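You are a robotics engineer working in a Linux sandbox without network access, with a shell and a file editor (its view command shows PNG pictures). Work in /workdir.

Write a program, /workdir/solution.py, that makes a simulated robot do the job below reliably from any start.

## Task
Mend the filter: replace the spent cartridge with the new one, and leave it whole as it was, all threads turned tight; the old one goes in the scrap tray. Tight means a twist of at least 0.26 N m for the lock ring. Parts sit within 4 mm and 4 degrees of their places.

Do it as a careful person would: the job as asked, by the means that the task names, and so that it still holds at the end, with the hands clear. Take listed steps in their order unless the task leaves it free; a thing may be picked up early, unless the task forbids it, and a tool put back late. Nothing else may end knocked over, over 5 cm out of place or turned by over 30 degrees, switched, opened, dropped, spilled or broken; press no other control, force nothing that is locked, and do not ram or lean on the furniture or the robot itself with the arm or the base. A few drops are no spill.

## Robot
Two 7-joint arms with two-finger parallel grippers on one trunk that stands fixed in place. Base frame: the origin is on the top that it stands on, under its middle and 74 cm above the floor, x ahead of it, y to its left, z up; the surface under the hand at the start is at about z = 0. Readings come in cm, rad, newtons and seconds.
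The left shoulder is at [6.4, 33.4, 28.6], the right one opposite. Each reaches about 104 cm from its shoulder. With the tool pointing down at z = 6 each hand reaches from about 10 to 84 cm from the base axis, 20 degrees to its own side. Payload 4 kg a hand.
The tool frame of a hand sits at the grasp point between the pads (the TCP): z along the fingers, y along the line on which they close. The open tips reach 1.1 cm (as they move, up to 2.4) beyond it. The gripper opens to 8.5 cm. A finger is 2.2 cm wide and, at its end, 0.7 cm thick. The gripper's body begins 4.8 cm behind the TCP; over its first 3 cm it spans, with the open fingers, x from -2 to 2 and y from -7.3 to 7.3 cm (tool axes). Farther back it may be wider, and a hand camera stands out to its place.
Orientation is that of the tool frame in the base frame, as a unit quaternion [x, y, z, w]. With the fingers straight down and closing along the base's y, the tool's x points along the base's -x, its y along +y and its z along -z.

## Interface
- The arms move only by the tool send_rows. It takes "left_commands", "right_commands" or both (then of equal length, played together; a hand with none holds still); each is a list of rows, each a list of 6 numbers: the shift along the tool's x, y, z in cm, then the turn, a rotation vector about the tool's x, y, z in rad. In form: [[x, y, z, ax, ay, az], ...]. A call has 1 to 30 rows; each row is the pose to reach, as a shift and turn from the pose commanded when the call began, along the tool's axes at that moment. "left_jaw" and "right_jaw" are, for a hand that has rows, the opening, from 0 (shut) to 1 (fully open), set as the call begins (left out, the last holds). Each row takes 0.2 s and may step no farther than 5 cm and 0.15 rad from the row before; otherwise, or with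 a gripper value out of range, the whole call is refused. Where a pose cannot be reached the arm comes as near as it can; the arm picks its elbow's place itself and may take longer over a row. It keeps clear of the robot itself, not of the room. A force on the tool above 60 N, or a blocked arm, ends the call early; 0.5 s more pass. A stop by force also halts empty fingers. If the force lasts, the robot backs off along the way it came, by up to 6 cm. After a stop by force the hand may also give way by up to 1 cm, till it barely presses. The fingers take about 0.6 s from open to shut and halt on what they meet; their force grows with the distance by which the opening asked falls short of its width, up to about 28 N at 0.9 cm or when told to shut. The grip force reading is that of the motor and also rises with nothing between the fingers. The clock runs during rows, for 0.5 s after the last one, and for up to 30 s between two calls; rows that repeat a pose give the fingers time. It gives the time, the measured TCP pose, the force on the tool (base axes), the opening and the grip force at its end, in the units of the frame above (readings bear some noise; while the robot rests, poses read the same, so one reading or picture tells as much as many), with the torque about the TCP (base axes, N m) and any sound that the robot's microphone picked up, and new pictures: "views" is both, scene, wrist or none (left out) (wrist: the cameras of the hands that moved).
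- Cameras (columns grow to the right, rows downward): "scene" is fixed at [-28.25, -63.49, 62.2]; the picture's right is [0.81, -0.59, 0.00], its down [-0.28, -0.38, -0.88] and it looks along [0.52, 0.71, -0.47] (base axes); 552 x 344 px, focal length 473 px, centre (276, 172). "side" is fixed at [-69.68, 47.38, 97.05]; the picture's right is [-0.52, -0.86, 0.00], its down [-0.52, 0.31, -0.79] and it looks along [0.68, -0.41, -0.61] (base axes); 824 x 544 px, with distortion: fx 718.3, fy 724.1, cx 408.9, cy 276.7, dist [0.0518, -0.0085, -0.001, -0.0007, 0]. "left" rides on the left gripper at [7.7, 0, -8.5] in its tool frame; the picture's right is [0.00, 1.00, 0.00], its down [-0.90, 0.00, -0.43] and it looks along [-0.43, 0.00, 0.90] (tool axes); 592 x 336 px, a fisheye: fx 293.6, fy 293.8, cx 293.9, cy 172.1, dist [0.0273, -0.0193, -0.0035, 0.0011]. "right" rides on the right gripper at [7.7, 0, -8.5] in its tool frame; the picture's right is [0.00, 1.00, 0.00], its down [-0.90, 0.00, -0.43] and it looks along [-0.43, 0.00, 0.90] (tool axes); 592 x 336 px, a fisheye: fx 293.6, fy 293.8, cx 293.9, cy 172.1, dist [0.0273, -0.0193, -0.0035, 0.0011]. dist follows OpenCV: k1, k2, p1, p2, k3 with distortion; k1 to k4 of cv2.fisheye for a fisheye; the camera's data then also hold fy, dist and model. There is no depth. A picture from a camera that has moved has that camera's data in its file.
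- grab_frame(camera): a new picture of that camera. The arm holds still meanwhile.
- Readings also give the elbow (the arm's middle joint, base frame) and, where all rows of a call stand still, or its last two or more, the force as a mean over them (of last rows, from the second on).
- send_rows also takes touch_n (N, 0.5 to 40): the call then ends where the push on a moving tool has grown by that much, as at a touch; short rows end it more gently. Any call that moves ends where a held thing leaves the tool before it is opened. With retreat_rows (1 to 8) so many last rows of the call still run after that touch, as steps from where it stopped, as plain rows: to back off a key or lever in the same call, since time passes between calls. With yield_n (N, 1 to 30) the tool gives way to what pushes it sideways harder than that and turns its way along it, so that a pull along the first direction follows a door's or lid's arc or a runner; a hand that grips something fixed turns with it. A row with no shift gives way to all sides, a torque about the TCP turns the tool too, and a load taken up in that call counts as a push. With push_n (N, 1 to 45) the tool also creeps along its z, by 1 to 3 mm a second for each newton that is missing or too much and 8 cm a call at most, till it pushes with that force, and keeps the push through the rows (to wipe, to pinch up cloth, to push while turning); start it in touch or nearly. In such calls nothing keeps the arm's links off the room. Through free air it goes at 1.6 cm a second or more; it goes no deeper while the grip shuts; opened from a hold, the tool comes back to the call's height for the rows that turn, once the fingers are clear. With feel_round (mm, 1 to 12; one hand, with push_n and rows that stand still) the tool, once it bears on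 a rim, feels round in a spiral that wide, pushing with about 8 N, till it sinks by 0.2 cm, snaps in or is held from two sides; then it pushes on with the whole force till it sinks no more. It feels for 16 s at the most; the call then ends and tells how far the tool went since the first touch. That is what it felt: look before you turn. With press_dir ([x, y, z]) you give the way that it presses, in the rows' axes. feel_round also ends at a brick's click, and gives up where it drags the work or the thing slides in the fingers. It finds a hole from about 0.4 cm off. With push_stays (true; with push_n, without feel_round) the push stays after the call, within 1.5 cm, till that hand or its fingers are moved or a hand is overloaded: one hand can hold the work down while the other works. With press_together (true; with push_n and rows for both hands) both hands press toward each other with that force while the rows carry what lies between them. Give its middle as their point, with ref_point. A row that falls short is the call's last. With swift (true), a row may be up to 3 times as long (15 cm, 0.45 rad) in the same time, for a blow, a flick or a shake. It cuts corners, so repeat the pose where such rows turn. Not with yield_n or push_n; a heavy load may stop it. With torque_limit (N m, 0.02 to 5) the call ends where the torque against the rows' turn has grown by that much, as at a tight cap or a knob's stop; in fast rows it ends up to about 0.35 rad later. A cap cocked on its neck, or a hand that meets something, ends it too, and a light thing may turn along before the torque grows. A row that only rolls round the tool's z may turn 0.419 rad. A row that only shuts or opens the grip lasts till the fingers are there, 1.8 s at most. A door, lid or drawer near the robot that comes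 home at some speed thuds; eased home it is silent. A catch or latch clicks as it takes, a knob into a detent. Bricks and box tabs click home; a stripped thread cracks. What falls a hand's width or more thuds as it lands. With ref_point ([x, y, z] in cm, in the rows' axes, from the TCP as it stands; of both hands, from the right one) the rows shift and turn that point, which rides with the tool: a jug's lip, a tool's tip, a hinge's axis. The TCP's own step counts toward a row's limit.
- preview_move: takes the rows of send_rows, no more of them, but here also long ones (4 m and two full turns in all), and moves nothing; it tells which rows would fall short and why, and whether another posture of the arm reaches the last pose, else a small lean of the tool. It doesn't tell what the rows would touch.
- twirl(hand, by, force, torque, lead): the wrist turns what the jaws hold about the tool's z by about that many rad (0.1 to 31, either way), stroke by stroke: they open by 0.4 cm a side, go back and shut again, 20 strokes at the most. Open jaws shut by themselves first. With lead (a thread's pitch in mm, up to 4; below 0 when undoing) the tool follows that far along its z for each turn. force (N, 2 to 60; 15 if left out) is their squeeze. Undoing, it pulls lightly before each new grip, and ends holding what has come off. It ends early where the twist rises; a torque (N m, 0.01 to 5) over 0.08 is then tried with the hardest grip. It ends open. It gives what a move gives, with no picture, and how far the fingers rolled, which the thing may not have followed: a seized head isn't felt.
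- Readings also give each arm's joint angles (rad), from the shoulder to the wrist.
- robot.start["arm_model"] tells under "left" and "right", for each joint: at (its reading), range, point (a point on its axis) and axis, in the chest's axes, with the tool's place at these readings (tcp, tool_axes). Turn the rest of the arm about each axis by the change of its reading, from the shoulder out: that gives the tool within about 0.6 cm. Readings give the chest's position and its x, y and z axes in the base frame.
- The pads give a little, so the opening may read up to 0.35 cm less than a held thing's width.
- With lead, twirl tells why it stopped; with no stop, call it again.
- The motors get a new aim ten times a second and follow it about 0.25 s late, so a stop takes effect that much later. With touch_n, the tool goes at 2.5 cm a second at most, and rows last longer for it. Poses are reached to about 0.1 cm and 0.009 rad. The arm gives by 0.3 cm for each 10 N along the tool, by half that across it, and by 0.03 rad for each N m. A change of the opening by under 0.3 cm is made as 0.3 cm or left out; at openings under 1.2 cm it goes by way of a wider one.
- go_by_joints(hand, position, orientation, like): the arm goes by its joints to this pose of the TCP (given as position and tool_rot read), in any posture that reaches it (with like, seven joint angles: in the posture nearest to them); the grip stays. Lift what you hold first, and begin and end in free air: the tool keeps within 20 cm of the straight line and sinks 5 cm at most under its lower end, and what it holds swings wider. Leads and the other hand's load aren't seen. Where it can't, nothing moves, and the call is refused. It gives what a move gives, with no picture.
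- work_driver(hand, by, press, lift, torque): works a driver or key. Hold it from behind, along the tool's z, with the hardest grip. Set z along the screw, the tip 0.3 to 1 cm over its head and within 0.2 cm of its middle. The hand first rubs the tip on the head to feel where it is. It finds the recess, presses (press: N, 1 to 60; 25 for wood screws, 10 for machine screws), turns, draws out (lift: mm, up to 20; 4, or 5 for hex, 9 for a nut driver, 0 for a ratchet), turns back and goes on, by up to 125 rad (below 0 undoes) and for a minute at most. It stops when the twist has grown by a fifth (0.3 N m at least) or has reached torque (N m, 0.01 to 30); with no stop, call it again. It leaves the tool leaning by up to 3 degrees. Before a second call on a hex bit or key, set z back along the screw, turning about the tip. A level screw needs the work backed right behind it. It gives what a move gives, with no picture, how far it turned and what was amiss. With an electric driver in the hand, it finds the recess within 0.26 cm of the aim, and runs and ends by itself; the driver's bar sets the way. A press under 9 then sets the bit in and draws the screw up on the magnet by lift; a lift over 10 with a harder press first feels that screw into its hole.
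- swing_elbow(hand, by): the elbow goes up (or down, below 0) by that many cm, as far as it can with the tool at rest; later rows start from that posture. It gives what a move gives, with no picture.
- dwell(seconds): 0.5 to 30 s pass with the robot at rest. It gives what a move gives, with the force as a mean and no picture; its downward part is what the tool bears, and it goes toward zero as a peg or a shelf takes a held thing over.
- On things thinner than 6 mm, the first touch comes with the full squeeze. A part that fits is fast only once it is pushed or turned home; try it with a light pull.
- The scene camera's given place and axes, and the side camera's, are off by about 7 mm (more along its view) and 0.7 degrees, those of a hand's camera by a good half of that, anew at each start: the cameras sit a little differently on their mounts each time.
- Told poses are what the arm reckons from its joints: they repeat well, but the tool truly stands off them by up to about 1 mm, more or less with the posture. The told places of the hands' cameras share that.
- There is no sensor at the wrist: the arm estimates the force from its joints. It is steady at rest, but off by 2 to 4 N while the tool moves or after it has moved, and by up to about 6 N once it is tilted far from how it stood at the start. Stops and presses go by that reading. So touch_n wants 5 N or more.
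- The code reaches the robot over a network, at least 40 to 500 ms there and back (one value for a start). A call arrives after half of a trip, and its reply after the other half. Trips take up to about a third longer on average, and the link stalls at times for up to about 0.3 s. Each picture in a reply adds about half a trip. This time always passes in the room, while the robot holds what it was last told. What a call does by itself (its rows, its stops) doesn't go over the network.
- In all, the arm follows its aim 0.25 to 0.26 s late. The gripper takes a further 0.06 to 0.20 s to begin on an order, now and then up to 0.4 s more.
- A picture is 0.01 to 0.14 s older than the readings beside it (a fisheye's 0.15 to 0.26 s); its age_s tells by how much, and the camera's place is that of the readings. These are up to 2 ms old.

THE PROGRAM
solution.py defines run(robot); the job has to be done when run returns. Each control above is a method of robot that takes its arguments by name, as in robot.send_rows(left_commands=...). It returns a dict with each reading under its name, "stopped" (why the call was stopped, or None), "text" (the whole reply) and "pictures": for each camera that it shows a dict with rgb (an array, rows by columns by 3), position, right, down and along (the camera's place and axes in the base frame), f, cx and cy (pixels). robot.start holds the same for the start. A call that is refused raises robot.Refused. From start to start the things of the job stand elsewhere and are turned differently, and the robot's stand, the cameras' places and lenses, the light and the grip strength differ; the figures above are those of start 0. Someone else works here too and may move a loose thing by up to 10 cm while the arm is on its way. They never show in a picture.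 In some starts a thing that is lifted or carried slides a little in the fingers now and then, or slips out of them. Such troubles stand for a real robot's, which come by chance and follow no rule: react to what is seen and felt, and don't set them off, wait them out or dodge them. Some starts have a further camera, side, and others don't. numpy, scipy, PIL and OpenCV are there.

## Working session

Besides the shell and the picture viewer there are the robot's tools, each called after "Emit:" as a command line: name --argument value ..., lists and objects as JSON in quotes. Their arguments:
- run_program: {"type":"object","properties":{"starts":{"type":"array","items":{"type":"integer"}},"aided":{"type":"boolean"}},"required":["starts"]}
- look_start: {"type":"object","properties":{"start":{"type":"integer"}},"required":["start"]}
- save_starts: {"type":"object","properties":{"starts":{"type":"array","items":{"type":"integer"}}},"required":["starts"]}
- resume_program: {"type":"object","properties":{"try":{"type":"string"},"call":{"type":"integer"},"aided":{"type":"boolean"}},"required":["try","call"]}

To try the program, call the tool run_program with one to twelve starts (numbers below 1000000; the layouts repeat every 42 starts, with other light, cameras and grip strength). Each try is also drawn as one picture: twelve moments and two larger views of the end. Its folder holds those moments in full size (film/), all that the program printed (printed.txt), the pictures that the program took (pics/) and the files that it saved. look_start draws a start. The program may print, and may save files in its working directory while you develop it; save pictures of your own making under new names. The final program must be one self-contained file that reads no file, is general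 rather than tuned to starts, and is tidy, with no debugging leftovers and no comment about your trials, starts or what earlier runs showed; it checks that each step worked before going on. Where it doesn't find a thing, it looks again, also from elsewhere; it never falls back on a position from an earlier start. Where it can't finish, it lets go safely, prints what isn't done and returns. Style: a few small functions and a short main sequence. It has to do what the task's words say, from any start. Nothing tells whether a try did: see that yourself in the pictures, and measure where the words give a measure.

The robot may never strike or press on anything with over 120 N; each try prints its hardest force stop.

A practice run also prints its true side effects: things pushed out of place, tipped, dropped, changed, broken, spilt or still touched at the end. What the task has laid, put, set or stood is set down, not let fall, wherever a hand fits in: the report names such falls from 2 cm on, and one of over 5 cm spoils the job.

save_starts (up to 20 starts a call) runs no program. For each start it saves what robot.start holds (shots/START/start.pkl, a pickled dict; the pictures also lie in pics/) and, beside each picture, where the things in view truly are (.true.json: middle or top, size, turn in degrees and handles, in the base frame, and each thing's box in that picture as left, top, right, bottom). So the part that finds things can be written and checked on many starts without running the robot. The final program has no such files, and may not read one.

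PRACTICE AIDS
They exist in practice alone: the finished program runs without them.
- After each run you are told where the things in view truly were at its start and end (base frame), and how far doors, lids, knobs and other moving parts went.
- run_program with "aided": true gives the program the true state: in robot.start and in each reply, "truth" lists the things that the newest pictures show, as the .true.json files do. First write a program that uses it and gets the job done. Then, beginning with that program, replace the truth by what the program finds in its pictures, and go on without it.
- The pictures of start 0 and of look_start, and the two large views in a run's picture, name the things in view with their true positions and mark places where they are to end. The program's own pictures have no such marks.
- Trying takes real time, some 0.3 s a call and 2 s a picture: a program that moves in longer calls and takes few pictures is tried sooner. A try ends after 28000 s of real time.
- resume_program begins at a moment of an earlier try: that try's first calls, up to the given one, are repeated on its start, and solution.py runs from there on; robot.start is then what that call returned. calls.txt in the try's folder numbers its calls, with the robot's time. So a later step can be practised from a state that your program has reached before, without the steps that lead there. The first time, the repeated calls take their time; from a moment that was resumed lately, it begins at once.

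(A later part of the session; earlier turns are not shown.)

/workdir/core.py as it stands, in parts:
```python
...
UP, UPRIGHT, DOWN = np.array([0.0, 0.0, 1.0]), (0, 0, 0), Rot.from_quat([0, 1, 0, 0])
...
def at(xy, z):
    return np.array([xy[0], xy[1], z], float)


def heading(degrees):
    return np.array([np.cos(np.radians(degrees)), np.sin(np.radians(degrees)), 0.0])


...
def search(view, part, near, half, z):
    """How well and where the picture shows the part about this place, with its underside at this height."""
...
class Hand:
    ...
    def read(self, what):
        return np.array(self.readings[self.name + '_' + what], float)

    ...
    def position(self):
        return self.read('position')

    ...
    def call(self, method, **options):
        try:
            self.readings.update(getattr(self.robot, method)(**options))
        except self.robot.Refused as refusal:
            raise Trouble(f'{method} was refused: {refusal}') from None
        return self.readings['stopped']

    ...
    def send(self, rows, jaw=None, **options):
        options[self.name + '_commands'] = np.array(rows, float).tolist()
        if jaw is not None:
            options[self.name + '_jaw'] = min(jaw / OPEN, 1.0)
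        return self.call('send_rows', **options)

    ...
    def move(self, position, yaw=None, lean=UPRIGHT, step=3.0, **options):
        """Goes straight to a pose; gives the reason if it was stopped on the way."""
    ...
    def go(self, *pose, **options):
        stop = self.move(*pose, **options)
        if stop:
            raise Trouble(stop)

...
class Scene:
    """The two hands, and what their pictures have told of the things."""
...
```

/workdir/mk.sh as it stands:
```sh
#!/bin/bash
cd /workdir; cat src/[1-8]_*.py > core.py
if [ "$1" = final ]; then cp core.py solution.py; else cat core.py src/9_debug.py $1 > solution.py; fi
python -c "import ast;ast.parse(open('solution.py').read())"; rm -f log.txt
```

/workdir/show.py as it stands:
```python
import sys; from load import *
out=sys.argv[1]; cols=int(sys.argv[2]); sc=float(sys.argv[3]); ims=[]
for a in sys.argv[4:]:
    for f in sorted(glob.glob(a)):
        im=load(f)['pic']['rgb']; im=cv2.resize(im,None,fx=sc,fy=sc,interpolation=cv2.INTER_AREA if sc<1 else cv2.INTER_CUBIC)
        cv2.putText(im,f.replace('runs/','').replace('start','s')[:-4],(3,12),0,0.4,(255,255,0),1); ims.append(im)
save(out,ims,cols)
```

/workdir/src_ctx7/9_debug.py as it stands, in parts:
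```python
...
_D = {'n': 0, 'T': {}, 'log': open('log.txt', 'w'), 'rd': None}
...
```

Emit:
run_program --starts '[1,2,3,4,5,6,8,9]' --aided true

```text
start 1: the program ran to its end; ended at 1275 s after 539 calls; force stops 0; side effects: none; picture: runs/057_start1/film.png
truly, at the start (base frame, cm): new cartridge middle [5.4, -11.5, 4.3], turned -36.0 degrees; grit sieve middle [16.5, 3.0, 16.6], turned -90.0 degrees; filter lid middle [16.5, 3.0, 18.9], turned -90.0 degrees; scrap top [16.5, 19.5, 0.4], turned -90.0 degrees; leaflet middle [39.4, -12.1, 13.3], turned -83.0 degrees; water filter middle [15.0, 3.0, 8.6], turned -90.0 degrees; scrap tray middle [16.5, 19.5, 1.3], turned -90.0 degrees; strainer basket middle [25.0, 44.5, 3.7], turned -90.0 degrees
truly, at the end (base frame, cm): new cartridge middle [15.9, 2.7, 11.0], turned 89.0 degrees; grit sieve middle [34.1, 20.1, 1.0], turned -90.0 degrees; filter lid middle [17.9, -15.1, 2.0], turned -90.0 degrees; lock ring middle [15.9, 2.7, 13.7], turned 140.0 degrees; spent cartridge middle [16.5, 19.8, 4.7], turned 150.0 degrees; scrap top [16.5, 19.5, 0.4], turned -90.0 degrees; juice bottle middle [31.5, -46.5, 6.4], turned -90.0 degrees; leaflet middle [47.9, 57.0, 13.3], turned -90.0 degrees; juice bottle middle [31.5, -55.0, 6.4], turned -90.0 degrees; juice bottle middle [23.5, -46.5, 6.4], turned -90.0 degrees; juice bottle middle [23.5, -55.0, 6.4], turned -90.0 degrees; pusher middle [28.0, 56.0, 4.5], turned -90.0 degrees; strainer basket middle [25.0, 44.5, 3.7], turned -90.0 degrees; juice bottle middle [15.5, -46.5, 6.4], turned -90.0 degrees; juice bottle middle [15.5, -55.0, 6.4], turned -90.0 degrees
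Looking again: the held thing left the tool (emulated)
Looking again: the lock ring is not in the fingers
Trying again: the grip shut on nothing
Trying again: stopped in row 7 (right hand): the force on the tool changed by as much as was asked; the commanded pose now lies on the row's line, as far along as the tool got
Trying again: the jaws are shut, and hold nothing
Stopped: the ring did not get tight. Not done: turn the lock ring tight; put the sieve back; put the lid back

start 2: the program ran to its end; ended at 356 s after 93 calls; force stops 0; side effects: none; picture: runs/057_start2/film.png
truly, at the start (base frame, cm): new cartridge middle [18.5, -11.5, 4.3], turned -39.0 degrees; grit sieve middle [21.5, 3.0, 16.6], turned -90.0 degrees; filter lid middle [21.5, 3.0, 18.9], turned -90.0 degrees; scrap top [21.5, 19.5, 0.4], turned -90.0 degrees; leaflet middle [44.3, 1.8, 13.3], turned -81.0 degrees; water filter middle [20.0, 3.0, 8.6], turned -90.0 degrees; strainer basket middle [30.0, 44.5, 3.7], turned -90.0 degrees; leaflet middle [52.8, 57.0, 13.3], turned -90.0 degrees; pusher middle [33.0, 56.0, 4.5], turned -90.0 degrees
truly, at the end (base frame, cm): new cartridge middle [18.5, -11.5, 4.3], turned -39.0 degrees; grit sieve middle [21.5, 3.0, 16.6], turned -90.0 degrees; filter lid middle [34.2, -15.7, 2.3], turned -109.0 degrees; scrap top [21.5, 19.5, 0.4], turned -90.0 degrees; juice bottle middle [36.5, -46.5, 6.4], turned -90.0 degrees; juice bottle middle [28.5, -46.5, 6.4], turned -90.0 degrees; juice bottle middle [36.5, -55.0, 6.4], turned -90.0 degrees; juice bottle middle [28.5, -55.0, 6.4], turned -90.0 degrees; juice bottle middle [20.5, -46.5, 6.4], turned -90.0 degrees; pusher middle [33.0, 56.0, 4.5], turned -90.0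 degrees; leaflet middle [52.8, 57.0, 13.3], turned -90.0 degrees; strainer basket middle [30.0, 44.5, 3.7], turned -90.0 degrees; juice bottle middle [20.5, -55.0, 6.4], turned -90.0 degrees
Looking again: the held thing left the tool (emulated)
Stopped: the lid was not found. Not done: lay the lid aside; lay the sieve aside; undo the lock ring; put the spent cartridge in the tray; put the new cartridge in; put the lock ring on; turn the lock ring tight; put the sieve back; put the lid back

start 3: the program ran to its end; ended at 1066 s after 355 calls; force stops 0; side effects: none; picture: runs/057_start3/film.png
truly, at the start (base frame, cm): new cartridge middle [17.2, -18.8, 4.3], turned -69.0 degrees; grit sieve middle [21.5, 3.0, 16.6], turned -90.0 degrees; filter lid middle [21.5, 3.0, 18.9], turned -90.0 degrees; scrap top [21.5, 19.5, 0.4], turned -90.0 degrees; leaflet middle [47.1, -11.8, 13.3], turned -73.0 degrees; water filter middle [20.0, 3.0, 8.6], turned -90.0 degrees; scrap tray middle [21.5, 19.5, 1.3], turned -90.0 degrees; strainer basket middle [30.0, 44.5, 3.7], turned -90.0 degrees
truly, at the end (base frame, cm): new cartridge middle [21.4, 3.1, 11.0], turned 90.0 degrees; grit sieve middle [21.4, 3.1, 16.6], turned -90.0 degrees; filter lid middle [21.4, 3.1, 18.9], turned -91.0 degrees; spent cartridge middle [21.5, 19.4, 4.7], turned -91.0 degrees; scrap top [21.5, 19.5, 0.4], turned -90.0 degrees; juice bottle middle [36.5, -46.5, 6.4], turned -90.0 degrees; juice bottle middle [28.5, -46.5, 6.4], turned -90.0 degrees; juice bottle middle [36.5, -55.0, 6.4], turned -90.0 degrees; juice bottle middle [28.5, -55.0, 6.4], turned -90.0 degrees; juice bottle middle [20.5, -46.5, 6.4], turned -90.0 degrees; pusher middle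 [33.0, 56.0, 4.5], turned -90.0 degrees; strainer basket middle [30.0, 44.5, 3.7], turned -90.0 degrees; leaflet middle [52.9, 57.0, 13.3], turned -90.0 degrees; juice bottle middle [20.5, -55.0, 6.4], turned -90.0 degrees
Trying again: the ring turns without end
The filter is mended.

start 4: the program ran to its end; ended at 1063 s after 397 calls; force stops 0; side effects: none; picture: runs/057_start4/film.png
truly, at the start (base frame, cm): new cartridge middle [9.4, -13.5, 4.3], turned 35.0 degrees; grit sieve middle [16.5, 3.0, 16.6], turned -90.0 degrees; filter lid middle [16.5, 3.0, 18.9], turned -90.0 degrees; scrap top [16.5, 19.5, 0.4], turned -90.0 degrees; leaflet middle [45.2, -4.1, 13.3], turned -96.0 degrees; water filter middle [15.0, 3.0, 8.6], turned -90.0 degrees; scrap tray middle [16.5, 19.5, 1.3], turned -90.0 degrees; strainer basket middle [25.0, 44.5, 3.7], turned -90.0 degrees
truly, at the end (base frame, cm): new cartridge middle [16.4, 3.0, 11.0], turned 86.0 degrees; grit sieve middle [29.6, 17.2, 2.3], turned -80.0 degrees; filter lid middle [23.2, -14.1, 2.0], turned -90.0 degrees; lock ring middle [16.5, 3.0, 13.3], turned -106.0 degrees; spent cartridge middle [16.5, 19.4, 4.7], turned 149.0 degrees; scrap top [16.5, 19.5, 0.4], turned -90.0 degrees; juice bottle middle [31.5, -46.5, 6.4], turned -90.0 degrees; juice bottle middle [31.5, -55.0, 6.4], turned -90.0 degrees; leaflet middle [47.9, 57.0, 13.3], turned -90.0 degrees; juice bottle middle [23.5, -46.5, 6.4], turned -90.0 degrees; juice bottle middle [23.5, -55.0, 6.4], turned -90.0 degrees; pusher middle [28.0, 56.0, 4.5], turned -90.0 degrees; strainer basket middle [25.0, 44.5, 3.7], turned -90.0 degrees; juice bottle middle [15.5, -46.5, 6.4], turned -90.0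 degrees; juice bottle middle [15.5, -55.0, 6.4], turned -90.0 degrees
Looking again: the held thing left the tool (emulated)
Looking again: the sieve is not where it was
Looking again: the sieve has moved
Looking again: stopped in row 3 (right hand): the force on the tool changed by as much as was asked; the commanded pose now lies on the row's line, as far along as the tool got
Looking again: stopped in row 4 (left hand): the force on the tool changed by as much as was asked; the commanded pose now lies on the row's line, as far along as the tool got
Looking again: stopped in row 4 (right hand): the force on the tool changed by as much as was asked; the commanded pose now lies on the row's line, as far along as the tool got
Looking again: stopped in row 4 (left hand): the force on the tool changed by as much as was asked; the commanded pose now lies on the row's line, as far along as the tool got
Looking again: stopped in row 4 (right hand): the force on the tool changed by as much as was asked; the commanded pose now lies on the row's line, as far along as the tool got
Stopped: the sieve could not be put in the filter. Not done: put the sieve back; put the lid back

start 5: the program ran to its end; ended at 603 s after 878 calls; force stops 0; side effects: wf old was dropped, not set down; picture: runs/057_start5/film.png
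truly, at the start (base frame, cm): new cartridge middle [1.3, -12.5, 4.3], turned 99.0 degrees; grit sieve middle [16.5, 3.0, 16.6], turned -90.0 degrees; filter lid middle [16.5, 3.0, 18.9], turned -90.0 degrees; scrap top [16.5, 19.5, 0.4], turned -90.0 degrees; leaflet middle [38.6, -10.0, 13.3], turned -89.0 degrees; water filter middle [15.0, 3.0, 8.6], turned -90.0 degrees; scrap tray middle [16.5, 19.5, 1.3], turned -90.0 degrees; strainer basket middle [25.0, 44.5, 3.7], turned -90.0 degrees
truly, at the end (base frame, cm): new cartridge middle [2.3, -9.8, 2.2], turned 109.0 degrees; grit sieve middle [34.0, 21.0, 1.0], turned -90.0 degrees; filter lid middle [16.9, -15.0, 2.0], turned -90.0 degrees; lock ring middle [-1.2, 16.1, 0.9], turned 102.0 degrees; spent cartridge middle [16.1, 18.4, 3.4], turned 131.0 degrees; scrap top [16.5, 19.5, 0.4], turned -90.0 degrees; juice bottle middle [31.5, -46.5, 6.4], turned -90.0 degrees; juice bottle middle [31.5, -55.0, 6.4], turned -90.0 degrees; leaflet middle [47.9, 57.0, 13.3], turned -90.0 degrees; juice bottle middle [23.5, -46.5, 6.4], turned -90.0 degrees; juice bottle middle [23.5, -55.0, 6.4], turned -90.0 degrees; pusher middle [28.0, 56.0, 4.5], turned -90.0 degrees; strainer basket middle [25.0, 44.5, 3.7], turned -90.0 degrees; juice bottle middle [15.5, -46.5, 6.4], turned -90.0 degrees; juice bottle middle [15.5, -55.0, 6.4], turned -90.0 degrees
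Looking again: the held thing left the tool (emulated)
Looking again: the held thing left the tool (emulated)
Looking again: the held thing left the tool (emulated)
Looking again: no hand can take the new cartridge
Looking again: no hand can take the new cartridge
Looking again: no hand can take the new cartridge
Looking again: no hand can take the new cartridge
Looking again: no hand can take the new cartridge
Looking again: no hand can take the new cartridge
Looking again: no hand can take the new cartridge
Stopped: the new cartridge could not be put in the filter. Not done: put the new cartridge in; put the lock ring on; turn the lock ring tight; put the sieve back; put the lid back

start 6: the program ran to its end; ended at 760 s after 315 calls; force stops 0; side effects: none; picture: runs/057_start6/film.png
truly, at the start (base frame, cm): new cartridge middle [14.5, -14.8, 4.3], turned 150.0 degrees; grit sieve middle [16.5, 3.0, 16.6], turned -90.0 degrees; filter lid middle [16.5, 3.0, 18.9], turned -90.0 degrees; scrap top [16.5, 19.5, 0.4], turned -90.0 degrees; leaflet middle [36.9, 5.0, 13.3], turned -85.0 degrees; water filter middle [15.0, 3.0, 8.6], turned -90.0 degrees; strainer basket middle [25.0, 44.5, 3.7], turned -90.0 degrees; scrap tray middle [16.5, 19.5, 1.3], turned -90.0 degrees; leaflet middle [47.9, 57.0, 13.3], turned -90.0 degrees
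truly, at the end (base frame, cm): new cartridge middle [8.1, -4.7, 2.2], turned 83.0 degrees; grit sieve middle [-2.1, -16.0, 1.0], turned -90.0 degrees; filter lid middle [23.9, -25.1, 2.0], turned -174.0 degrees; lock ring middle [22.0, -13.5, 0.9], turned 157.0 degrees; spent cartridge middle [16.3, 19.8, 4.7], turned 149.0 degrees; scrap top [16.5, 19.5, 0.4], turned -90.0 degrees; juice bottle middle [31.5, -46.5, 6.4], turned -90.0 degrees; leaflet middle [47.9, 57.0, 13.3], turned -90.0 degrees; juice bottle middle [31.5, -55.0, 6.4], turned -90.0 degrees; juice bottle middle [23.5, -46.5, 6.4], turned -90.0 degrees; juice bottle middle [23.5, -55.0, 6.4], turned -90.0 degrees; pusher middle [28.0, 56.0, 4.5], turned -90.0 degrees; strainer basket middle [25.0, 44.5, 3.7], turned -90.0 degrees; juice bottle middle [15.5, -46.5, 6.4], turned -90.0 degrees; juice bottle middle [15.5, -55.0, 6.4], turned -90.0 degrees
Looking again: the held thing left the tool (emulated)
Looking again: the held thing left the tool (emulated)
Looking again: the new cartridge is not where it was
Looking again: stopped in row 10 (right hand): the force on the tool changed by as much as was asked; the commanded pose now lies on the row's line, as far along as the tool got
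Looking again: stopped in row 7 (right hand): the force on the tool changed by as much as was asked; the commanded pose now lies on the row's line, as far along as the tool got
Looking again: stopped in row 9 (left hand): the force on the tool changed by as much as was asked; the commanded pose now lies on the row's line, as far along as the tool got
Looking again: stopped in row 10 (right hand): the force on the tool changed by as much as was asked; the commanded pose now lies on the row's line, as far along as the tool got
Looking again: stopped in row 7 (right hand): the force on the tool changed by as much as was asked; the commanded pose now lies on the row's line, as far along as the tool got
Looking again: stopped in row 9 (left hand): the force on the tool changed by as much as was asked; the commanded pose now lies on the row's line, as far along as the tool got
Looking again: stopped in row 9 (left hand): the force on the tool changed by as much as was asked; the commanded pose now lies on the row's line, as far along as the tool got
Stopped: the new cartridge could not be put in the filter. Not done: put the new cartridge in; put the lock ring on; turn the lock ring tight; put the sieve back; put the lid back

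start 8: the program ran to its end; ended at 702 s after 268 calls; force stops 0; side effects: none; picture: runs/057_start8/film.png
truly, at the start (base frame, cm): new cartridge middle [15.2, -10.9, 4.3], turned 44.0 degrees; grit sieve middle [16.5, 3.0, 16.6], turned -90.0 degrees; filter lid middle [16.5, 3.0, 18.9], turned -90.0 degrees; spent cartridge middle [16.5, 3.0, 11.0], turned -90.0 degrees; scrap top [16.5, 19.5, 0.4], turned -90.0 degrees; leaflet middle [45.6, -6.1, 13.3], turned -84.0 degrees; water filter middle [15.0, 3.0, 8.6], turned -90.0 degrees; strainer basket middle [25.0, 44.5, 3.7], turned -90.0 degrees; scrap tray middle [16.5, 19.5, 1.3], turned -90.0 degrees; leaflet middle [47.9, 57.0, 13.3], turned -90.0 degrees
truly, at the end (base frame, cm): new cartridge middle [16.4, 3.0, 11.0], turned 89.0 degrees; grit sieve middle [34.0, 25.1, 1.0], turned -88.0 degrees; filter lid middle [26.1, -18.1, 2.0], turned -90.0 degrees; lock ring middle [12.4, 5.5, 15.7], turned 73.0 degrees; spent cartridge middle [16.5, 19.5, 4.7], turned 149.0 degrees; scrap top [16.5, 19.5, 0.4], turned -90.0 degrees; juice bottle middle [31.5, -46.5, 6.4], turned -90.0 degrees; juice bottle middle [31.5, -55.0, 6.4], turned -90.0 degrees; leaflet middle [47.9, 57.0, 13.3], turned -90.0 degrees; juice bottle middle [23.5, -46.5, 6.4], turned -90.0 degrees; juice bottle middle [23.5, -55.0, 6.4], turned -90.0 degrees; pusher middle [28.0, 56.0, 4.5], turned -90.0 degrees; strainer basket middle [25.0, 44.5, 3.7], turned -90.0 degrees; juice bottle middle [15.5, -46.5, 6.4], turned -90.0 degrees; juice bottle middle [15.5, -55.0, 6.4], turned -90.0 degrees
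Looking again: the held thing left the tool (emulated)
Looking again: the held thing left the tool (emulated)
Looking again: the lock ring is not where it was
Looking again: the lock ring is not where it was
Looking again: the lock ring is not where it was
Looking again: the lock ring is not where it was
Looking again: the lock ring is not where it was
Looking again: the lock ring is not where it was
Looking again: the lock ring is not where it was
Stopped: the lock ring could not be put in the filter. Not done: put the lock ring on; turn the lock ring tight; put the sieve back; put the lid back

start 9: the program ran to its end; ended at 1117 s after 362 calls; force stops 0; side effects: none; picture: runs/057_start9/film.png
truly, at the start (base frame, cm): new cartridge middle [13.2, -20.3, 4.3], turned -90.0 degrees; grit sieve middle [16.5, 3.0, 16.6], turned -90.0 degrees; filter lid middle [16.5, 3.0, 18.9], turned -90.0 degrees; scrap top [16.5, 19.5, 0.4], turned -90.0 degrees; leaflet middle [38.8, 0.6, 13.3], turned -97.0 degrees; water filter middle [15.0, 3.0, 8.6], turned -90.0 degrees; scrap tray middle [16.5, 19.5, 1.3], turned -90.0 degrees
truly, at the end (base frame, cm): new cartridge middle [16.5, 3.0, 11.0], turned 156.0 degrees; grit sieve middle [16.6, 3.0, 16.6], turned -88.0 degrees; filter lid middle [16.7, 2.9, 18.9], turned -91.0 degrees; spent cartridge middle [16.4, 19.5, 4.7], turned 150.0 degrees; scrap top [16.5, 19.5, 0.4], turned -90.0 degrees; juice bottle middle [31.5, -46.5, 6.4], turned -90.0 degrees; leaflet middle [47.8, 57.0, 13.3], turned -90.0 degrees; juice bottle middle [31.5, -55.0, 6.4], turned -90.0 degrees; juice bottle middle [23.5, -46.5, 6.4], turned -90.0 degrees; juice bottle middle [23.5, -55.0, 6.4],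 turned -90.0 degrees; pusher middle [28.0, 56.0, 4.5], turned -90.0 degrees; strainer basket middle [25.0, 44.5, 3.7], turned -90.0 degrees; juice bottle middle [15.5, -46.5, 6.4], turned -90.0 degrees; juice bottle middle [15.5, -55.0, 6.4], turned -90.0 degrees
Trying again: the ring turns without end
The filter is mended.
```

```bash
cd /workdir; awk '/DROPPED/{c++} c>=1' runs/057_start1/log.txt | grep -v 'new \|spe \|WAY new\|WAY spe' | sed -E 's/stopped in row/row/; s/the force on the tool changed by as much.*/touch/; s/ +/ /g' | cut -c1-150 | head -90
```

```text
 248.2 DROPPED lock ring [ 9.14 8.77 30.01]
 266.8 v028 loc [ 0.81 26.9 0. ] tilt 0 turn 0 err [0.21 0. 0. ] tilt 180 yaw -157.0 
 280.6 WAY lock ring aside right yaw 45 -15 pitch 0,-0.4 w 5.9 goal [ 3. 15. 0.] room -3.6 previews 1
 285.6 v029 loc [ 0.66 26.84 0. ] tilt 0 turn 0 err [ 0.06 -0.06 0. ] tilt 180 yaw -157.0 
 295.1 v030 loc [ 0.6 26.92 0. ] tilt 0 turn 0 err [0. 0.02 0. ] tilt 180 yaw -157.0 
 297.9 v031 loc [ 0.56 26.96 0. ] tilt 0 turn 0 err [-0.04 0.06 0. ] tilt 180 yaw -157.0 
 310.4 hang loc used [0. 0. 0.] true [ 0.07 0.03 -0.06] 180
 323.9 stop send_rows right [ 2.9 14.91 2.54] w 5.92 row 10 (right hand): touch
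 328.3 v033 loc [ 2.95 14.95 0. ] tilt 0 turn 0 err [0.05 0.05 0. ] tilt 180 yaw 142.0 
 374.5 stop send_rows right [16.63 19.71 10.14] w 1.0 row 10 (right hand): touch
 397.9 v042 fil [16.55 3.03 0. ] tilt 0 turn 0 err [0.05 0.03 0. ] tilt 0 yaw -90.0 
 431.3 stop send_rows left [16.5 3.05 16.54] w 1.0 row 3 (left hand): touch
 449.0 WAY lock ring in the filter right yaw -45 -45.0 pitch 0 w 5.9 goal [16.6 3.27 12.85] room 1.7 previews 1
 449.0 v048 fil [16.42 2.96 0. ] tilt 0 turn 0 err [-0.08 -0.04 0. ] tilt 0 yaw -90.0 
 451.7 v049 loc [ 2.92 14.91 0. ] tilt 0 turn 0 err [0.02 0.01 0. ] tilt 180 yaw 142.0 
 461.4 v050 loc [ 2.94 14.92 0. ] tilt 0 turn 0 err [0.04 0.02 0. ] tilt 180 yaw 142.0 
 464.2 v051 loc [ 2.93 14.93 0. ] tilt 0 turn 0 err [0.03 0.03 0. ] tilt 180 yaw 142.0 
 470.8 hang loc used [0. 0. 0.] true [ 0.07 -0.07 0.05] 180
 470.8 UPTURNED True
 514.2 hang loc used [0. 0. 0.] true [-0.04 -0.08 -0.12] 0
 518.9 DROPPED lock ring [16.43 2.97 23.44]
 536.5 v055 loc [16.5 2.98 12.4 ] tilt 0 turn 0 err [-0. -0.02 -0.4 ] tilt 0 yaw 82.0 
 551.1 WAY lock ring in the filter right yaw -15 -15.0 pitch 0 w 5.9 goal [16.5 2.98 12.85] room inf previews 1
 551.1 v056 fil [16.43 3.03 0. ] tilt 0 turn 0 err [-0.07 0.03 0. ] tilt 0 yaw -90.0 
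 553.0 v057 loc [16.5 2.87 13.06] tilt 12 turn 0 err [ 0. -0.13 0.26] tilt 0 yaw 82.0 
 557.5 v058 loc [16.3 3.02 13.06] tilt 0 turn 0 err [-0.2 0.02 0.26] tilt 0 yaw 82.0 
 560.4 v059 loc [16.28 3.03 13.06] tilt 0 turn 0 err [-0.22 0.03 0.26] tilt 0 yaw 82.0 
 581.7 stop twirl right [16.68 2.5 15.59] w 5.96 it has come off its thread and is still held -2.461
 585.2 hang loc used [0. 0. 0.] true [-0.23 0.31 -0.09] 0
 585.2 UPTURNED False
 592.1 hang loc used [0. 0. 0.] true [ 0.26 -0.06 -0.01] 0
 599.9 stop send_rows right [16.45 2.93 16.16] w 5.96 row 7 (right hand): touch
 604.2 v063 loc [16.66 2.9 12.85] tilt 0 turn 0 err [-0.34 0.1 -0.45] tilt 25 yaw 69.0 BAD
 613.0 v064 loc [16.79 2.67 12.85] tilt 0 turn 0 err [-0.21 -0.13 -0.45] tilt 25 yaw 69.0 BAD
 617.5 v065 loc [16.75 2.64 12.85] tilt 0 turn 0 err [-0.25 -0.16 -0.45] tilt 25 yaw 69.0 BAD
 620.3 v066 loc [16.74 2.55 12.85] tilt 0 turn 0 err [-0.26 -0.25 -0.45] tilt 25 yaw 69.0 BAD
 650.2 stop twirl right [16.57 2.55 16.52] w 1.68 the grip shut on nothing 5.411
 716.7 stop twirl right [16.04 2.8 16.35] w 2.6 16.581
 719.2 stop twirl right [16.05 2.81 16.37] w 1.68 the grip shut on nothing 0.0
 745.7 v067 loc [16.8 2.19 14.38] tilt 12 turn 0 err [-0.7 0.49 0.98] tilt 28 yaw -73.0 BAD
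 747.8 WAY lock ring in the filter right yaw -15 -15.0 pitch 0 w 5.9 goal [16.43 3.03 12.85] room inf previews 1
 747.8 v068 fil [16.35 2.72 0. ] tilt 0 turn 0 err [-0.01 -0.12 0. ] tilt 0 yaw 34.0 
 749.7 v069 loc [16.97 1.92 13.99] tilt 14 turn 0 err [-0.53 0.22 0.59] tilt 28 yaw -73.0 BAD
 753.7 v070 loc [16.92 1.92 13.65] tilt 14 turn 0 err [-0.58 0.22 0.25] tilt 28 yaw -73.0 BAD
 756.7 v071 loc [16.82 1.95 13.5 ] tilt 13 turn 0 err [-0.68 0.25 0.1 ] tilt 28 yaw -73.0 BAD
 763.2 hang loc used [ 0. 0. -0.41] true [ 0.34 0.15 -0.06] 28
 763.2 UPTURNED False
 766.7 hang loc used [0. 0. 0.] true [ 0.56 -0.14 0.02] 15
 774.8 stop send_rows right [16.28 2.78 15.66] w 5.92 row 9 (right hand): touch
 779.1 v075 loc [15.89 2.73 13.94] tilt 10 turn 0 err [-0.91 0.13 0.54] tilt 23 yaw -70.0 BAD
 782.2 WAY lock ring in the filter right yaw -15 -15.0 pitch 0 w 5.9 goal [16.35 2.72 12.85] room inf previews 1
 782.2 v076 fil [16.35 2.71 0. ] tilt 0 turn 0 err [-0.01 -0.13 0. ] tilt 0 yaw 34.0 
 784.1 v077 loc [16.55 2.74 13.94] tilt 0 turn 0 err [-0.25 0.14 0.54] tilt 23 yaw -70.0 BAD
 788.1 v078 loc [15.92 2.7 14. ] tilt 10 turn 0 err [-0.88 0.1 0.6 ] tilt 23 yaw -70.0 BAD
 790.9 v079 loc [16.01 2.79 13.83] tilt 11 turn 0 err [-0.79 0.19 0.43] tilt 23 yaw -70.0 BAD
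 797.5 hang loc used [ 0. 0. -0.69] true [ 0.44 -0.21 -0.4 ] 23
 797.5 UPTURNED False
 801.0 hang loc used [0. 0. 0.] true [ 0.77 -0.14 -0.29] 12
 809.0 stop send_rows right [16.31 2.64 16.12] w 5.88 row 7 (right hand): touch
 813.4 v083 loc [15.91 2.66 13.84] tilt 12 turn 0 err [-0.99 0.16 0.44] tilt 27 yaw -72.0 BAD
 816.5 WAY lock ring in the filter right yaw -15 -15.0 pitch 0 w 5.9 goal [16.35 2.71 12.85] room inf previews 1
 816.5 v084 fil [16.35 2.73 0. ] tilt 0 turn 0 err [-0.01 -0.11 0. ] tilt 0 yaw 34.0 
 818.4 v085 loc [16.37 2.58 13.9 ] tilt 11 turn 0 err [-0.53 0.08 0.5 ] tilt 27 yaw -72.0 BAD
 822.4 v086 loc [16.16 2.7 13.93] tilt 13 turn 0 err [-0.74 0.2 0.53] tilt 27 yaw -72.0 BAD
 825.2 v087 loc [16.09 2.77 13.85] tilt 14 turn 0 err [-0.81 0.27 0.45] tilt 27 yaw -72.0 BAD
 831.8 hang loc used [ 0. 0. -0.47] true [ 0.24 -0.08 -0.35] 27
 831.8 UPTURNED False
 835.2 hang loc used [0. 0. 0.] true [ 0.64 -0.09 -0.2 ] 13
 843.0 stop send_rows right [16.38 2.79 16.13] w 5.88 row 7 (right hand): touch
 847.5 v091 loc [16.15 2.78 13.47] tilt 9 turn 0 err [-0.75 0.18 0.07] tilt 26 yaw -71.0 BAD
 850.6 WAY lock ring in the filter right yaw -15 -15.0 pitch 0 w 5.9 goal [16.35 2.73 12.85] room inf previews 1
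 850.6 v092 fil [16.35 2.71 0. ] tilt 0 turn 0 err [-0.01 -0.14 0. ] tilt 0 yaw 34.0 
 852.5 v093 loc [16.72 2.6 13.47] tilt 0 turn 0 err [-0.18 -0. 0.07] tilt 26 yaw -71.0 
 856.8 v094 loc [16.58 2.65 13.47] tilt 0 turn 0 err [-0.32 0.05 0.07] tilt 26 yaw -71.0 
 859.6 v095 loc [16.48 2.76 13.47] tilt 0 turn 0 err [-0.42 0.16 0.07] tilt 26 yaw -71.0 
 866.0 hang loc used [0. 0. 0.] true [ 0.4 -0.05 0.04] 25
 866.0 UPTURNED False
 869.3 hang loc used [0. 0. 0.] true [ 0.42 -0.11 0.02] 25
 877.6 stop send_rows right [16.41 2.74 15.61] w 5.88 row 9 (right hand): touch
 882.1 v099 loc [15.74 2.75 14.16] tilt 12 turn 0 err [-1.06 0.15 0.76] tilt 24 yaw -70.0 BAD
 885.2 WAY lock ring in the filter right yaw -15 -15.0 pitch 0 w 5.9 goal [16.35 2.71 12.85] room inf previews 1
 885.2 v100 fil [16.36 2.71 0. ] tilt 0 turn 0 err [-0.01 -0.13 0. ] tilt 0 yaw 34.0 
 887.2 v101 loc [16.55 2.68 14.16] tilt 0 turn 0 err [-0.25 0.08 0.76] tilt 24 yaw -70.0 BAD
 891.4 v102 loc [15.85 2.72 14.07] tilt 11 turn 0 err [-0.95 0.12 0.67] tilt 24 yaw -70.0 BAD
 894.3 v103 loc [16.05 2.77 13.77] tilt 11 turn 0 err [-0.75 0.17 0.37] tilt 24 yaw -70.0 BAD
 901.0 hang loc used [ 0. 0. -0.63] true [ 0.35 -0.19 -0.35] 24
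 901.0 UPTURNED False
 904.5 hang loc used [0. 0. 0.] true [ 0.74 -0.18 -0.22] 13
 912.4 stop send_rows right [16.33 2.66 16.08] w 5.88 row 7 (right hand): touch
 916.9 v107 loc [16.67 2.57 12.85] tilt 0 turn 0 err [-0.23 0.07 -0.55] tilt 25 yaw -70.0 BAD
```

```bash
cd /workdir && awk '/UPTURNED/{c++} c>=1' runs/057_start9/log.txt | sed -E 's/stopped in row/row/; s/the force on the tool changed by as much.*/touch/; s/ +/ /g' | cut -c1-150 | head -32
```

```text
 428.2 UPTURNED False
 473.0 hang loc used [0. 0. 0.] true [ 0.08 -0.03 -0.09] 180
 481.3 stop send_rows right [16.59 3.05 15.96] w 5.92 row 8 (right hand): touch
 486.1 v051 loc [16.83 2.92 12.85] tilt 0 turn 0 err [ 0.13 -0.18 -0.85] tilt 180 yaw -106.0 BAD
 493.3 v052 loc [16.59 3.17 12.85] tilt 0 turn 0 err [-0.11 0.07 -0.85] tilt 180 yaw -106.0 BAD
 498.1 v053 loc [16.55 2.96 13.74] tilt 0 turn 0 err [-0.15 -0.14 0.04] tilt 180 yaw -106.0 
 500.9 v054 loc [16.58 3. 13.74] tilt 0 turn 0 err [-0.12 -0.1 0.04] tilt 180 yaw -106.0 
 571.3 stop twirl right [16.86 2.97 15.98] w 7.28 17.977
 634.6 stop twirl right [16.68 3.03 15.88] w 7.28 13.439
 696.2 stop twirl right [16.67 3.18 15.92] w 7.33 12.566
 718.0 v055 loc [16.65 3.16 13.74] tilt 0 turn 0 err [-0.05 0.06 0.04] tilt 180 yaw -105.0 
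 724.9 WAY lock ring in the filter right yaw -15 -15.0 pitch 0 w 5.9 goal [16.54 3.05 12.85] room inf previews 1
 724.9 v056 fil [16.4 2.97 0. ] tilt 0 turn 0 err [-0.1 -0.03 0. ] tilt 0 yaw -90.0 
 726.9 v057 loc [16.56 3.12 13.74] tilt 0 turn 0 err [-0.14 0.02 0.04] tilt 180 yaw -105.0 
 731.2 v058 loc [16.55 3.13 13.74] tilt 0 turn 0 err [-0.15 0.03 0.04] tilt 180 yaw -105.0 
 734.2 v059 loc [16.55 3.13 13.74] tilt 0 turn 0 err [-0.15 0.03 0.04] tilt 180 yaw -105.0 
 741.2 hang loc used [0. 0. 0.] true [ 0.17 -0.03 -0.06] 180
 741.2 UPTURNED True
 787.5 hang loc used [0. 0. 0.] true [-0.04 0. -0.02] 1
 796.1 stop send_rows left [16.52 3.01 15. ] w 5.85 row 10 (left hand): touch
 801.1 v063 loc [16.51 3.04 12.85] tilt 0 turn 0 err [0.01 0.04 0.05] tilt 0 yaw -1.0 
 814.8 v064 loc [16.38 2.93 12.85] tilt 0 turn 0 err [-0.12 -0.07 0.05] tilt 0 yaw -1.0 
 819.5 v065 loc [16.38 2.94 12.85] tilt 0 turn 0 err [-0.12 -0.06 0.05] tilt 0 yaw -1.0 
 822.4 v066 loc [16.37 2.95 12.85] tilt 0 turn 0 err [-0.13 -0.05 0.05] tilt 0 yaw -1.0 
 871.3 stop twirl right [16.43 2.98 14.69] w 7.33 the twist at the wrist rose to the torque asked for 9.215
 886.9 v067 loc [16.39 2.91 12.4 ] tilt 0 turn 0 err [-0.11 -0.09 0. ] tilt 0 yaw 172.0 
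 891.9 v068 loc [16.36 2.92 12.4 ] tilt 0 turn 0 err [-0.14 -0.08 0. ] tilt 0 yaw 172.0 
 895.0 v069 loc [16.37 2.95 12.4 ] tilt 0 turn 0 err [-0.13 -0.05 0. ] tilt 0 yaw 172.0 
 910.4 stop send_rows left [21.68 9.25 19.45] w 0.0 row 7 (left hand): touch
 929.2 TWISTS 0.49
 945.8 TWISTS 0.44
 962.5 TWISTS 0.50
```

```bash
cd /workdir && for s in 2 4 8; do echo == $s; awk '/DROPPED/{c++} c>=1' runs/057_start$s/log.txt | sed -E 's/stopped in row/row/; s/the force on the tool changed by as much.*/touch/; s/ +/ /g' | cut -c1-150 | tail -n 14 ; done; python show.py m.png 3 0.75 'runs/057_start2/v01[7-9]*' "$(ls runs/057_start4/v*see* | tail -1)" "$(ls runs/057_start4/v*viewsof* | tail -1)" "$(ls runs/057_start5/v*viewsof* | tail -1)" "$(ls runs/057_start6/v*viewsof* | tail -1)" "$(ls runs/057_start8/v*see* | tail -1)" 'runs/057_start1/v063*'
```

```text
== 2
 89.3 DROPPED lid [24.14 -6.64 29.99]
== 4
 963.8 WAY sieve in the filter left yaw 105 94.0 pitch 0 w 1.76 goal [16.59 2.97 15.6 ] room 2.7 previews 1
 963.8 v091 fil [16.25 2.85 0. ] tilt 0 turn 0 err [-0.25 -0.13 0. ] tilt 0 yaw -91.0 
 966.8 v092 sie [28.9 16.7 0.02] tilt 0 turn 40 err [-0.7 -0.4 -1.28] tilt 170 yaw -80.0 BAD
 976.2 v093 sie [29.07 17.19 0.04] tilt 11 turn 40 err [-0.53 0.09 -1.26] tilt 170 yaw -80.0 BAD
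 979.5 v094 sie [29.1 17.13 0.17] tilt 9 turn 40 err [-0.5 0.03 -1.13] tilt 170 yaw -80.0 BAD
 981.5 stop send_rows left [30.15 16.62 5.62] w 3.55 row 4 (left hand): touch
 997.1 v095 sie [29.26 16.87 0.17] tilt 0 turn 40 err [-0.24 -0.23 -1.13] tilt 170 yaw -80.0 BAD
1013.8 WAY sieve in the filter right yaw -15 -26.0 pitch 0 w 1.76 goal [16.25 2.85 15.6 ] room 2.7 previews 1
1013.8 v096 fil [16.6 2.98 0. ] tilt 0 turn 0 err [0.1 0.01 0. ] tilt 0 yaw -91.0 
1017.0 v097 sie [29.34 17.01 -0.26] tilt 8 turn 40 err [-0.16 -0.09 -1.56] tilt 170 yaw -80.0 BAD
1026.7 v098 sie [29.39 17.06 0.03] tilt 5 turn 40 err [-0.11 -0.04 -1.27] tilt 170 yaw -80.0 BAD
1029.7 v099 sie [29.55 16.9 0.03] tilt 0 turn 40 err [ 0.05 -0.2 -1.27] tilt 170 yaw -80.0 BAD
1031.7 stop send_rows right [29.84 17.19 5.72] w 3.55 row 4 (right hand): touch
1055.2 v101 sie [29.27 16.95 0.03] tilt 0 turn 39 err [-0.33 -0.25 -1.27] tilt 170 yaw -80.0 BAD
== 8
 569.3 v064 fil [16.51 2.95 0. ] tilt 0 turn 0 err [ 0.01 -0.05 0. ] tilt 0 yaw -90.0 
 582.4 v066 loc [12.81 5.17 15.45] tilt 11 turn 0 err [ 0.41 -0.33 0.65] tilt 56 yaw 73.0 BAD
 593.1 WAY lock ring in the filter right yaw -15 -15.0 pitch 0 w 5.9 goal [16.51 2.95 12.85] room inf previews 1
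 593.1 v067 fil [16.49 2.93 0. ] tilt 0 turn 0 err [-0.01 -0.07 0. ] tilt 0 yaw -90.0 
 611.4 v070 loc [12.81 5.17 15.66] tilt 13 turn 0 err [ 0.41 -0.33 0.86] tilt 56 yaw 73.0 BAD
 623.4 WAY lock ring in the filter right yaw -15 -15.0 pitch 0 w 5.9 goal [16.49 2.93 12.85] room inf previews 1
 623.4 v071 fil [16.42 2.91 0. ] tilt 0 turn 0 err [-0.08 -0.09 0. ] tilt 0 yaw -90.0 
 636.3 v073 loc [12.87 5.16 15.57] tilt 11 turn 0 err [ 0.47 -0.34 0.77] tilt 56 yaw 73.0 BAD
 647.0 WAY lock ring in the filter right yaw -15 -15.0 pitch 0 w 5.9 goal [16.42 2.91 12.85] room inf previews 1
 647.0 v074 fil [16.49 2.92 0. ] tilt 0 turn 0 err [-0.01 -0.08 0. ] tilt 0 yaw -90.0 
 665.2 v077 loc [12.8 5.21 15.63] tilt 13 turn 0 err [ 0.4 -0.29 0.83] tilt 56 yaw 73.0 BAD
 677.1 WAY lock ring in the filter right yaw -15 -15.0 pitch 0 w 5.9 goal [16.49 2.92 12.85] room inf previews 1
 677.1 v078 fil [16.46 2.95 0. ] tilt 0 turn 0 err [-0.04 -0.05 0. ] tilt 0 yaw -90.0 
 690.0 v080 loc [12.68 5.2 15.1 ] tilt 9 turn 0 err [ 0.28 -0.3 0.3 ] tilt 56 yaw 73.0 BAD
```

View /workdir/m.png

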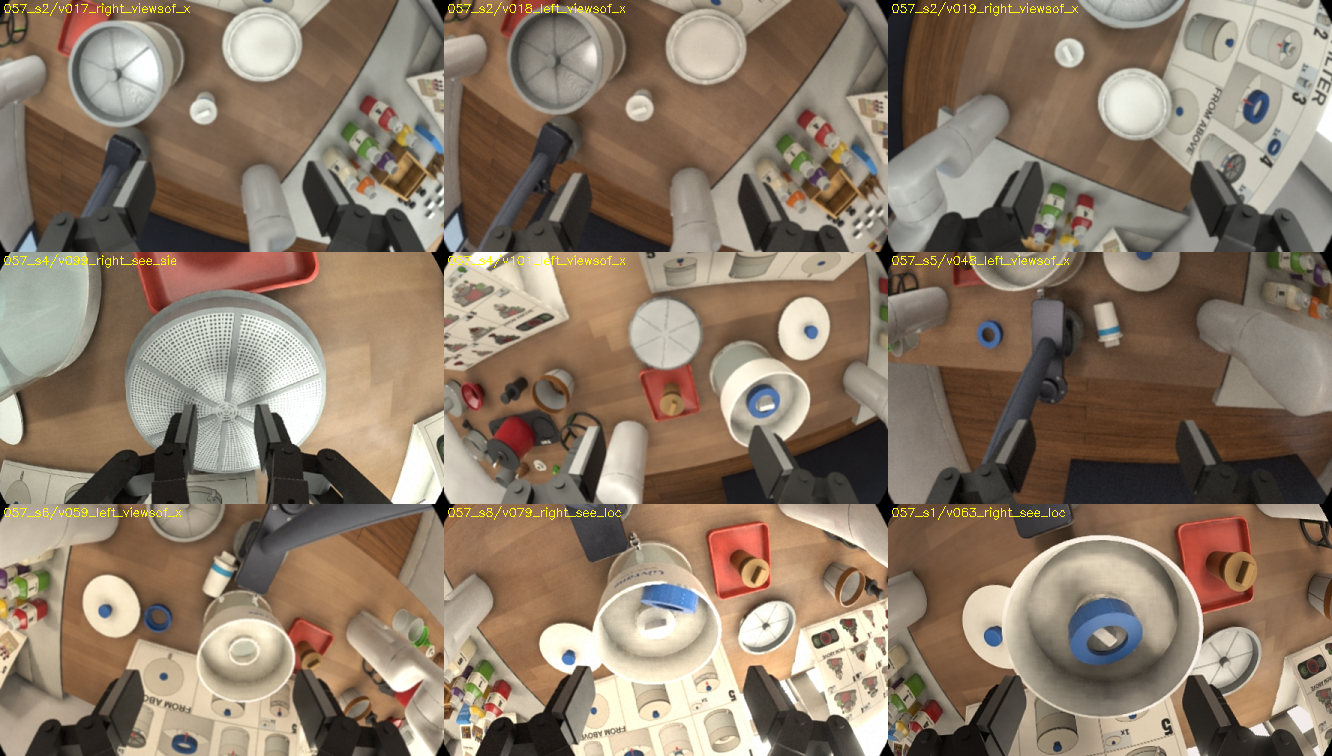

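```bash
cd /workdir && cat > t1.py <<'E'
import glob,re,numpy as np
rows={}
for f in sorted(glob.glob('runs/0[345]*/log.txt')):
    L=open(f).read().split('\n'); cur=None
    for i,l in enumerate(L):
        m=re.search(r'WAY (\w+).* in the filter.*goal \[(.*?)\]',l)
        if ' WAY ' in l: cur=(m[1],np.array(m[2].split(),float)) if m else None; h=None
        m=re.search(r'hang \w+ used \[(.*?)\] true \[(.*?)\]',l)
        if m: h=[np.array(x.split(),float) for x in (m[1],m[2])]
        m=re.search(r'stop send_rows \w+ \[(.*?)\].*as much',l)
        if m and cur and h is not None:
            p=np.array(m[1].split(),float); ax=np.array([16.5 if p[0]<19 else 21.5,3])
            if np.linalg.norm(p[:2]-ax)<2: rows.setdefault(cur[0],[]).append((np.linalg.norm(p[:2]+h[1][:2]-ax),p[2]+h[0][2]-cur[1][2],f[5:16]))
            cur=None
for k,v in rows.items():
    a=np.array([x[:2] for x in v]); print(k,len(v),'offset',np.percentile(a[:,0],[50,75,90,100]).round(2),'height',np.percentile(a[:,1],[0,5,50,95,100]).round(2))
    print('   ',[(round(o,2),round(z,2),n) for o,z,n in sorted(v,key=lambda x:-x[1])[:6]].__repr__().replace('np.float64',''))
    if k=='lock': print('   ',[(round(o,2),round(z,2),n) for o,z,n in sorted(v,key=lambda x:-x[0])[:10]].__repr__().replace('np.float64',''))
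E
python t1.py; grep -n "" runs/048_start92/calls.txt | awk -F'[: ]' '$3>440 && $3<475' | cut -d: -f2- | tr '\n' ';'; grep -n 'loc' runs/048_start92/log.txt | sed -n '8,16p' | cut -c1-130
```

```text
new 31 offset [0.09 0.11 0.12 0.44] height [-8.68  3.88  9.75 12.   14.1 ]
    [((0.21), (14.1), '048_start94'), ((0.09), (13.74), '048_start94'), ((0.06), (10.27), '041_start73'), ((0.04), (10.07), '048_start90'), ((0.1), (9.98), '057_start9/'), ((0.12), (9.85), '041_start71')]
lock 40 offset [0.06 0.28 0.61 1.03] height [1.93 2.12 2.2  3.27 3.31]
    [((0.25), (3.31), '057_start1/'), ((0.6), (3.28), '057_start1/'), ((0.77), (3.27), '057_start1/'), ((1.03), (3.26), '057_start1/'), ((0.77), (3.23), '057_start1/'), ((0.37), (3.14), '057_start1/')]
    [((1.03), (3.26), '057_start1/'), ((0.77), (3.23), '057_start1/'), ((0.77), (3.27), '057_start1/'), ((0.7), (2.67), '057_start1/'), ((0.6), (3.28), '057_start1/'), ((0.56), (2.89), '057_start1/'), ((0.55), (2.86), '057_start1/'), ((0.5), (2.76), '057_start1/'), ((0.5), (2.81), '057_start1/'), ((0.37), (3.14), '057_start1/')]
sieve 25 offset [0.08 0.15 0.22 0.39] height [3.05 3.06 3.11 3.28 3.42]
    [((0.12), (3.42), '041_start74'), ((0.04), (3.31), '041_start68'), ((0.03), (3.15), '041_start76'), ((0.15), (3.15), '048_start88'), ((0.06), (3.14), '041_start79'), ((0.08), (3.14), '048_start85')]
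lid 25 offset [0.13 0.21 0.32 0.51] height [4.21 4.25 4.31 4.38 4.39]
    [((0.07), (4.39), '041_start76'), ((0.14), (4.38), '048_start85'), ((0.04), (4.37), '041_start72'), ((0.51), (4.35), '048_start83'), ((0.09), (4.35), '048_start86'), ((0.21), (4.35), '057_start3/')]
159 446.3 s send_rows;160 446.4 s grab_frame;161 449.1 s send_rows;162 449.2 s grab_frame;163 451.9 s send_rows;164 453.5 s send_rows;165 455.9 s send_rows;166 458.7 s send_rows;167 461.3 s send_rows;168 461.4 s grab_frame;169 467.3 s send_rows;170 469.7 s send_rows;171 471.3 s send_rows;172 472.9 s send_rows;173 474.3 s send_rows;174 474.4 s grab_frame;44: 433.5 WAY lock ring in the filter right yaw 45 15.0 pitch 0 w 5.9 goal [16.48  3.14 12.85] room 2.5 previews 1
46: 436.6   v047 loc [-0.96 16.    0.  ] tilt 0 turn 0 err [-0.06  0.1   0.  ] tilt 0 yaw 122.0 
47: 446.3   v048 loc [-0.98 15.97  0.  ] tilt 0 turn 0 err [-0.08  0.07  0.  ] tilt 0 yaw 122.0 
48: 449.1   v049 loc [-0.98 15.96  0.  ] tilt 0 turn 0 err [-0.08  0.06  0.  ] tilt 0 yaw 122.0 
49: 461.3   hang loc used [0. 0. 0.] true [ 0.05  0.   -0.09] 0
51: 474.3   v051 loc [16.44  2.98 12.85] tilt 0 turn 0 err [-0.06 -0.02  0.05] tilt 0 yaw 92.0 
52: 480.6   v052 loc [16.48  3.01 12.85] tilt 0 turn 0 err [-0.02  0.01  0.05] tilt 0 yaw 92.0 
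53: 485.1   v053 loc [16.48  3.   12.85] tilt 0 turn 0 err [-0.02 -0.    0.05] tilt 0 yaw 92.0 
54: 488.0   v054 loc [16.47  2.98 12.85] tilt 0 turn 0 err [-0.03 -0.02  0.05] tilt 0 yaw 92.0 
```

```bash
cd /workdir && cat > x.py <<'E'
def run(robot):
    robot.start.setdefault('arm_model', {k: {'point': [[0, 0, 0], [6.3, 33.4 * s, 0]]} for k, s in (('left', 1), ('right', -1))})
    robot.start.update(robot.dwell(seconds=0.5))
    scene = Scene(robot); _D['rd'] = scene.left.readings; h = scene.right; yaw = h.yaw
    def truth():
        h.call('grab_frame', camera='right'); T = {t['name']: t for t in h.readings['truth']}
        r, c = T['lock ring'], T.get('new cartridge') or T['water filter']
        return np.array(r['centre']), r['tilt'], np.array(c['centre'])
    for d, a in ((0.2, 0), (0.2, 90), (0.3, 180), (0.3, 270), (0.45, 0), (0.45, 90), (0.6, 180), (0.6, 270)):
        h.go(at((16.5, 3), 18.05), yaw, step=1)
        r, t, c = truth(); off = at(r - h.position, 0); end = at((16.5, 3), 15.05) - off + heading(a + yaw) * d
        h.go(end + UP * 3, yaw)
        s = h.move(end - UP * 1.2, yaw, step=0.4, touch_n=7, yield_n=4); r, t, c = truth()
        print(d, a, 'dz %.2f' % (h.position[2] - 15.05), 'ring', r, t, 'cart', c, 'F', h.read('contact_force'))
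        if h.position[2] > 15.4:
            t0 = h.readings['time']; s = h.send([[0] * 6] * 4, push_n=8, feel_round=6); r, t, c = truth()
            print('    feel: dz %.2f' % (h.position[2] - 15.05), 'ring', r, t, 'cart', c, '%.0fs' % (h.readings['time'] - t0), (s or '')[:150])
        h.go(at(h.position, 18.05), yaw, step=1)
E
./mk.sh x.py
```

```text
(no output)
```

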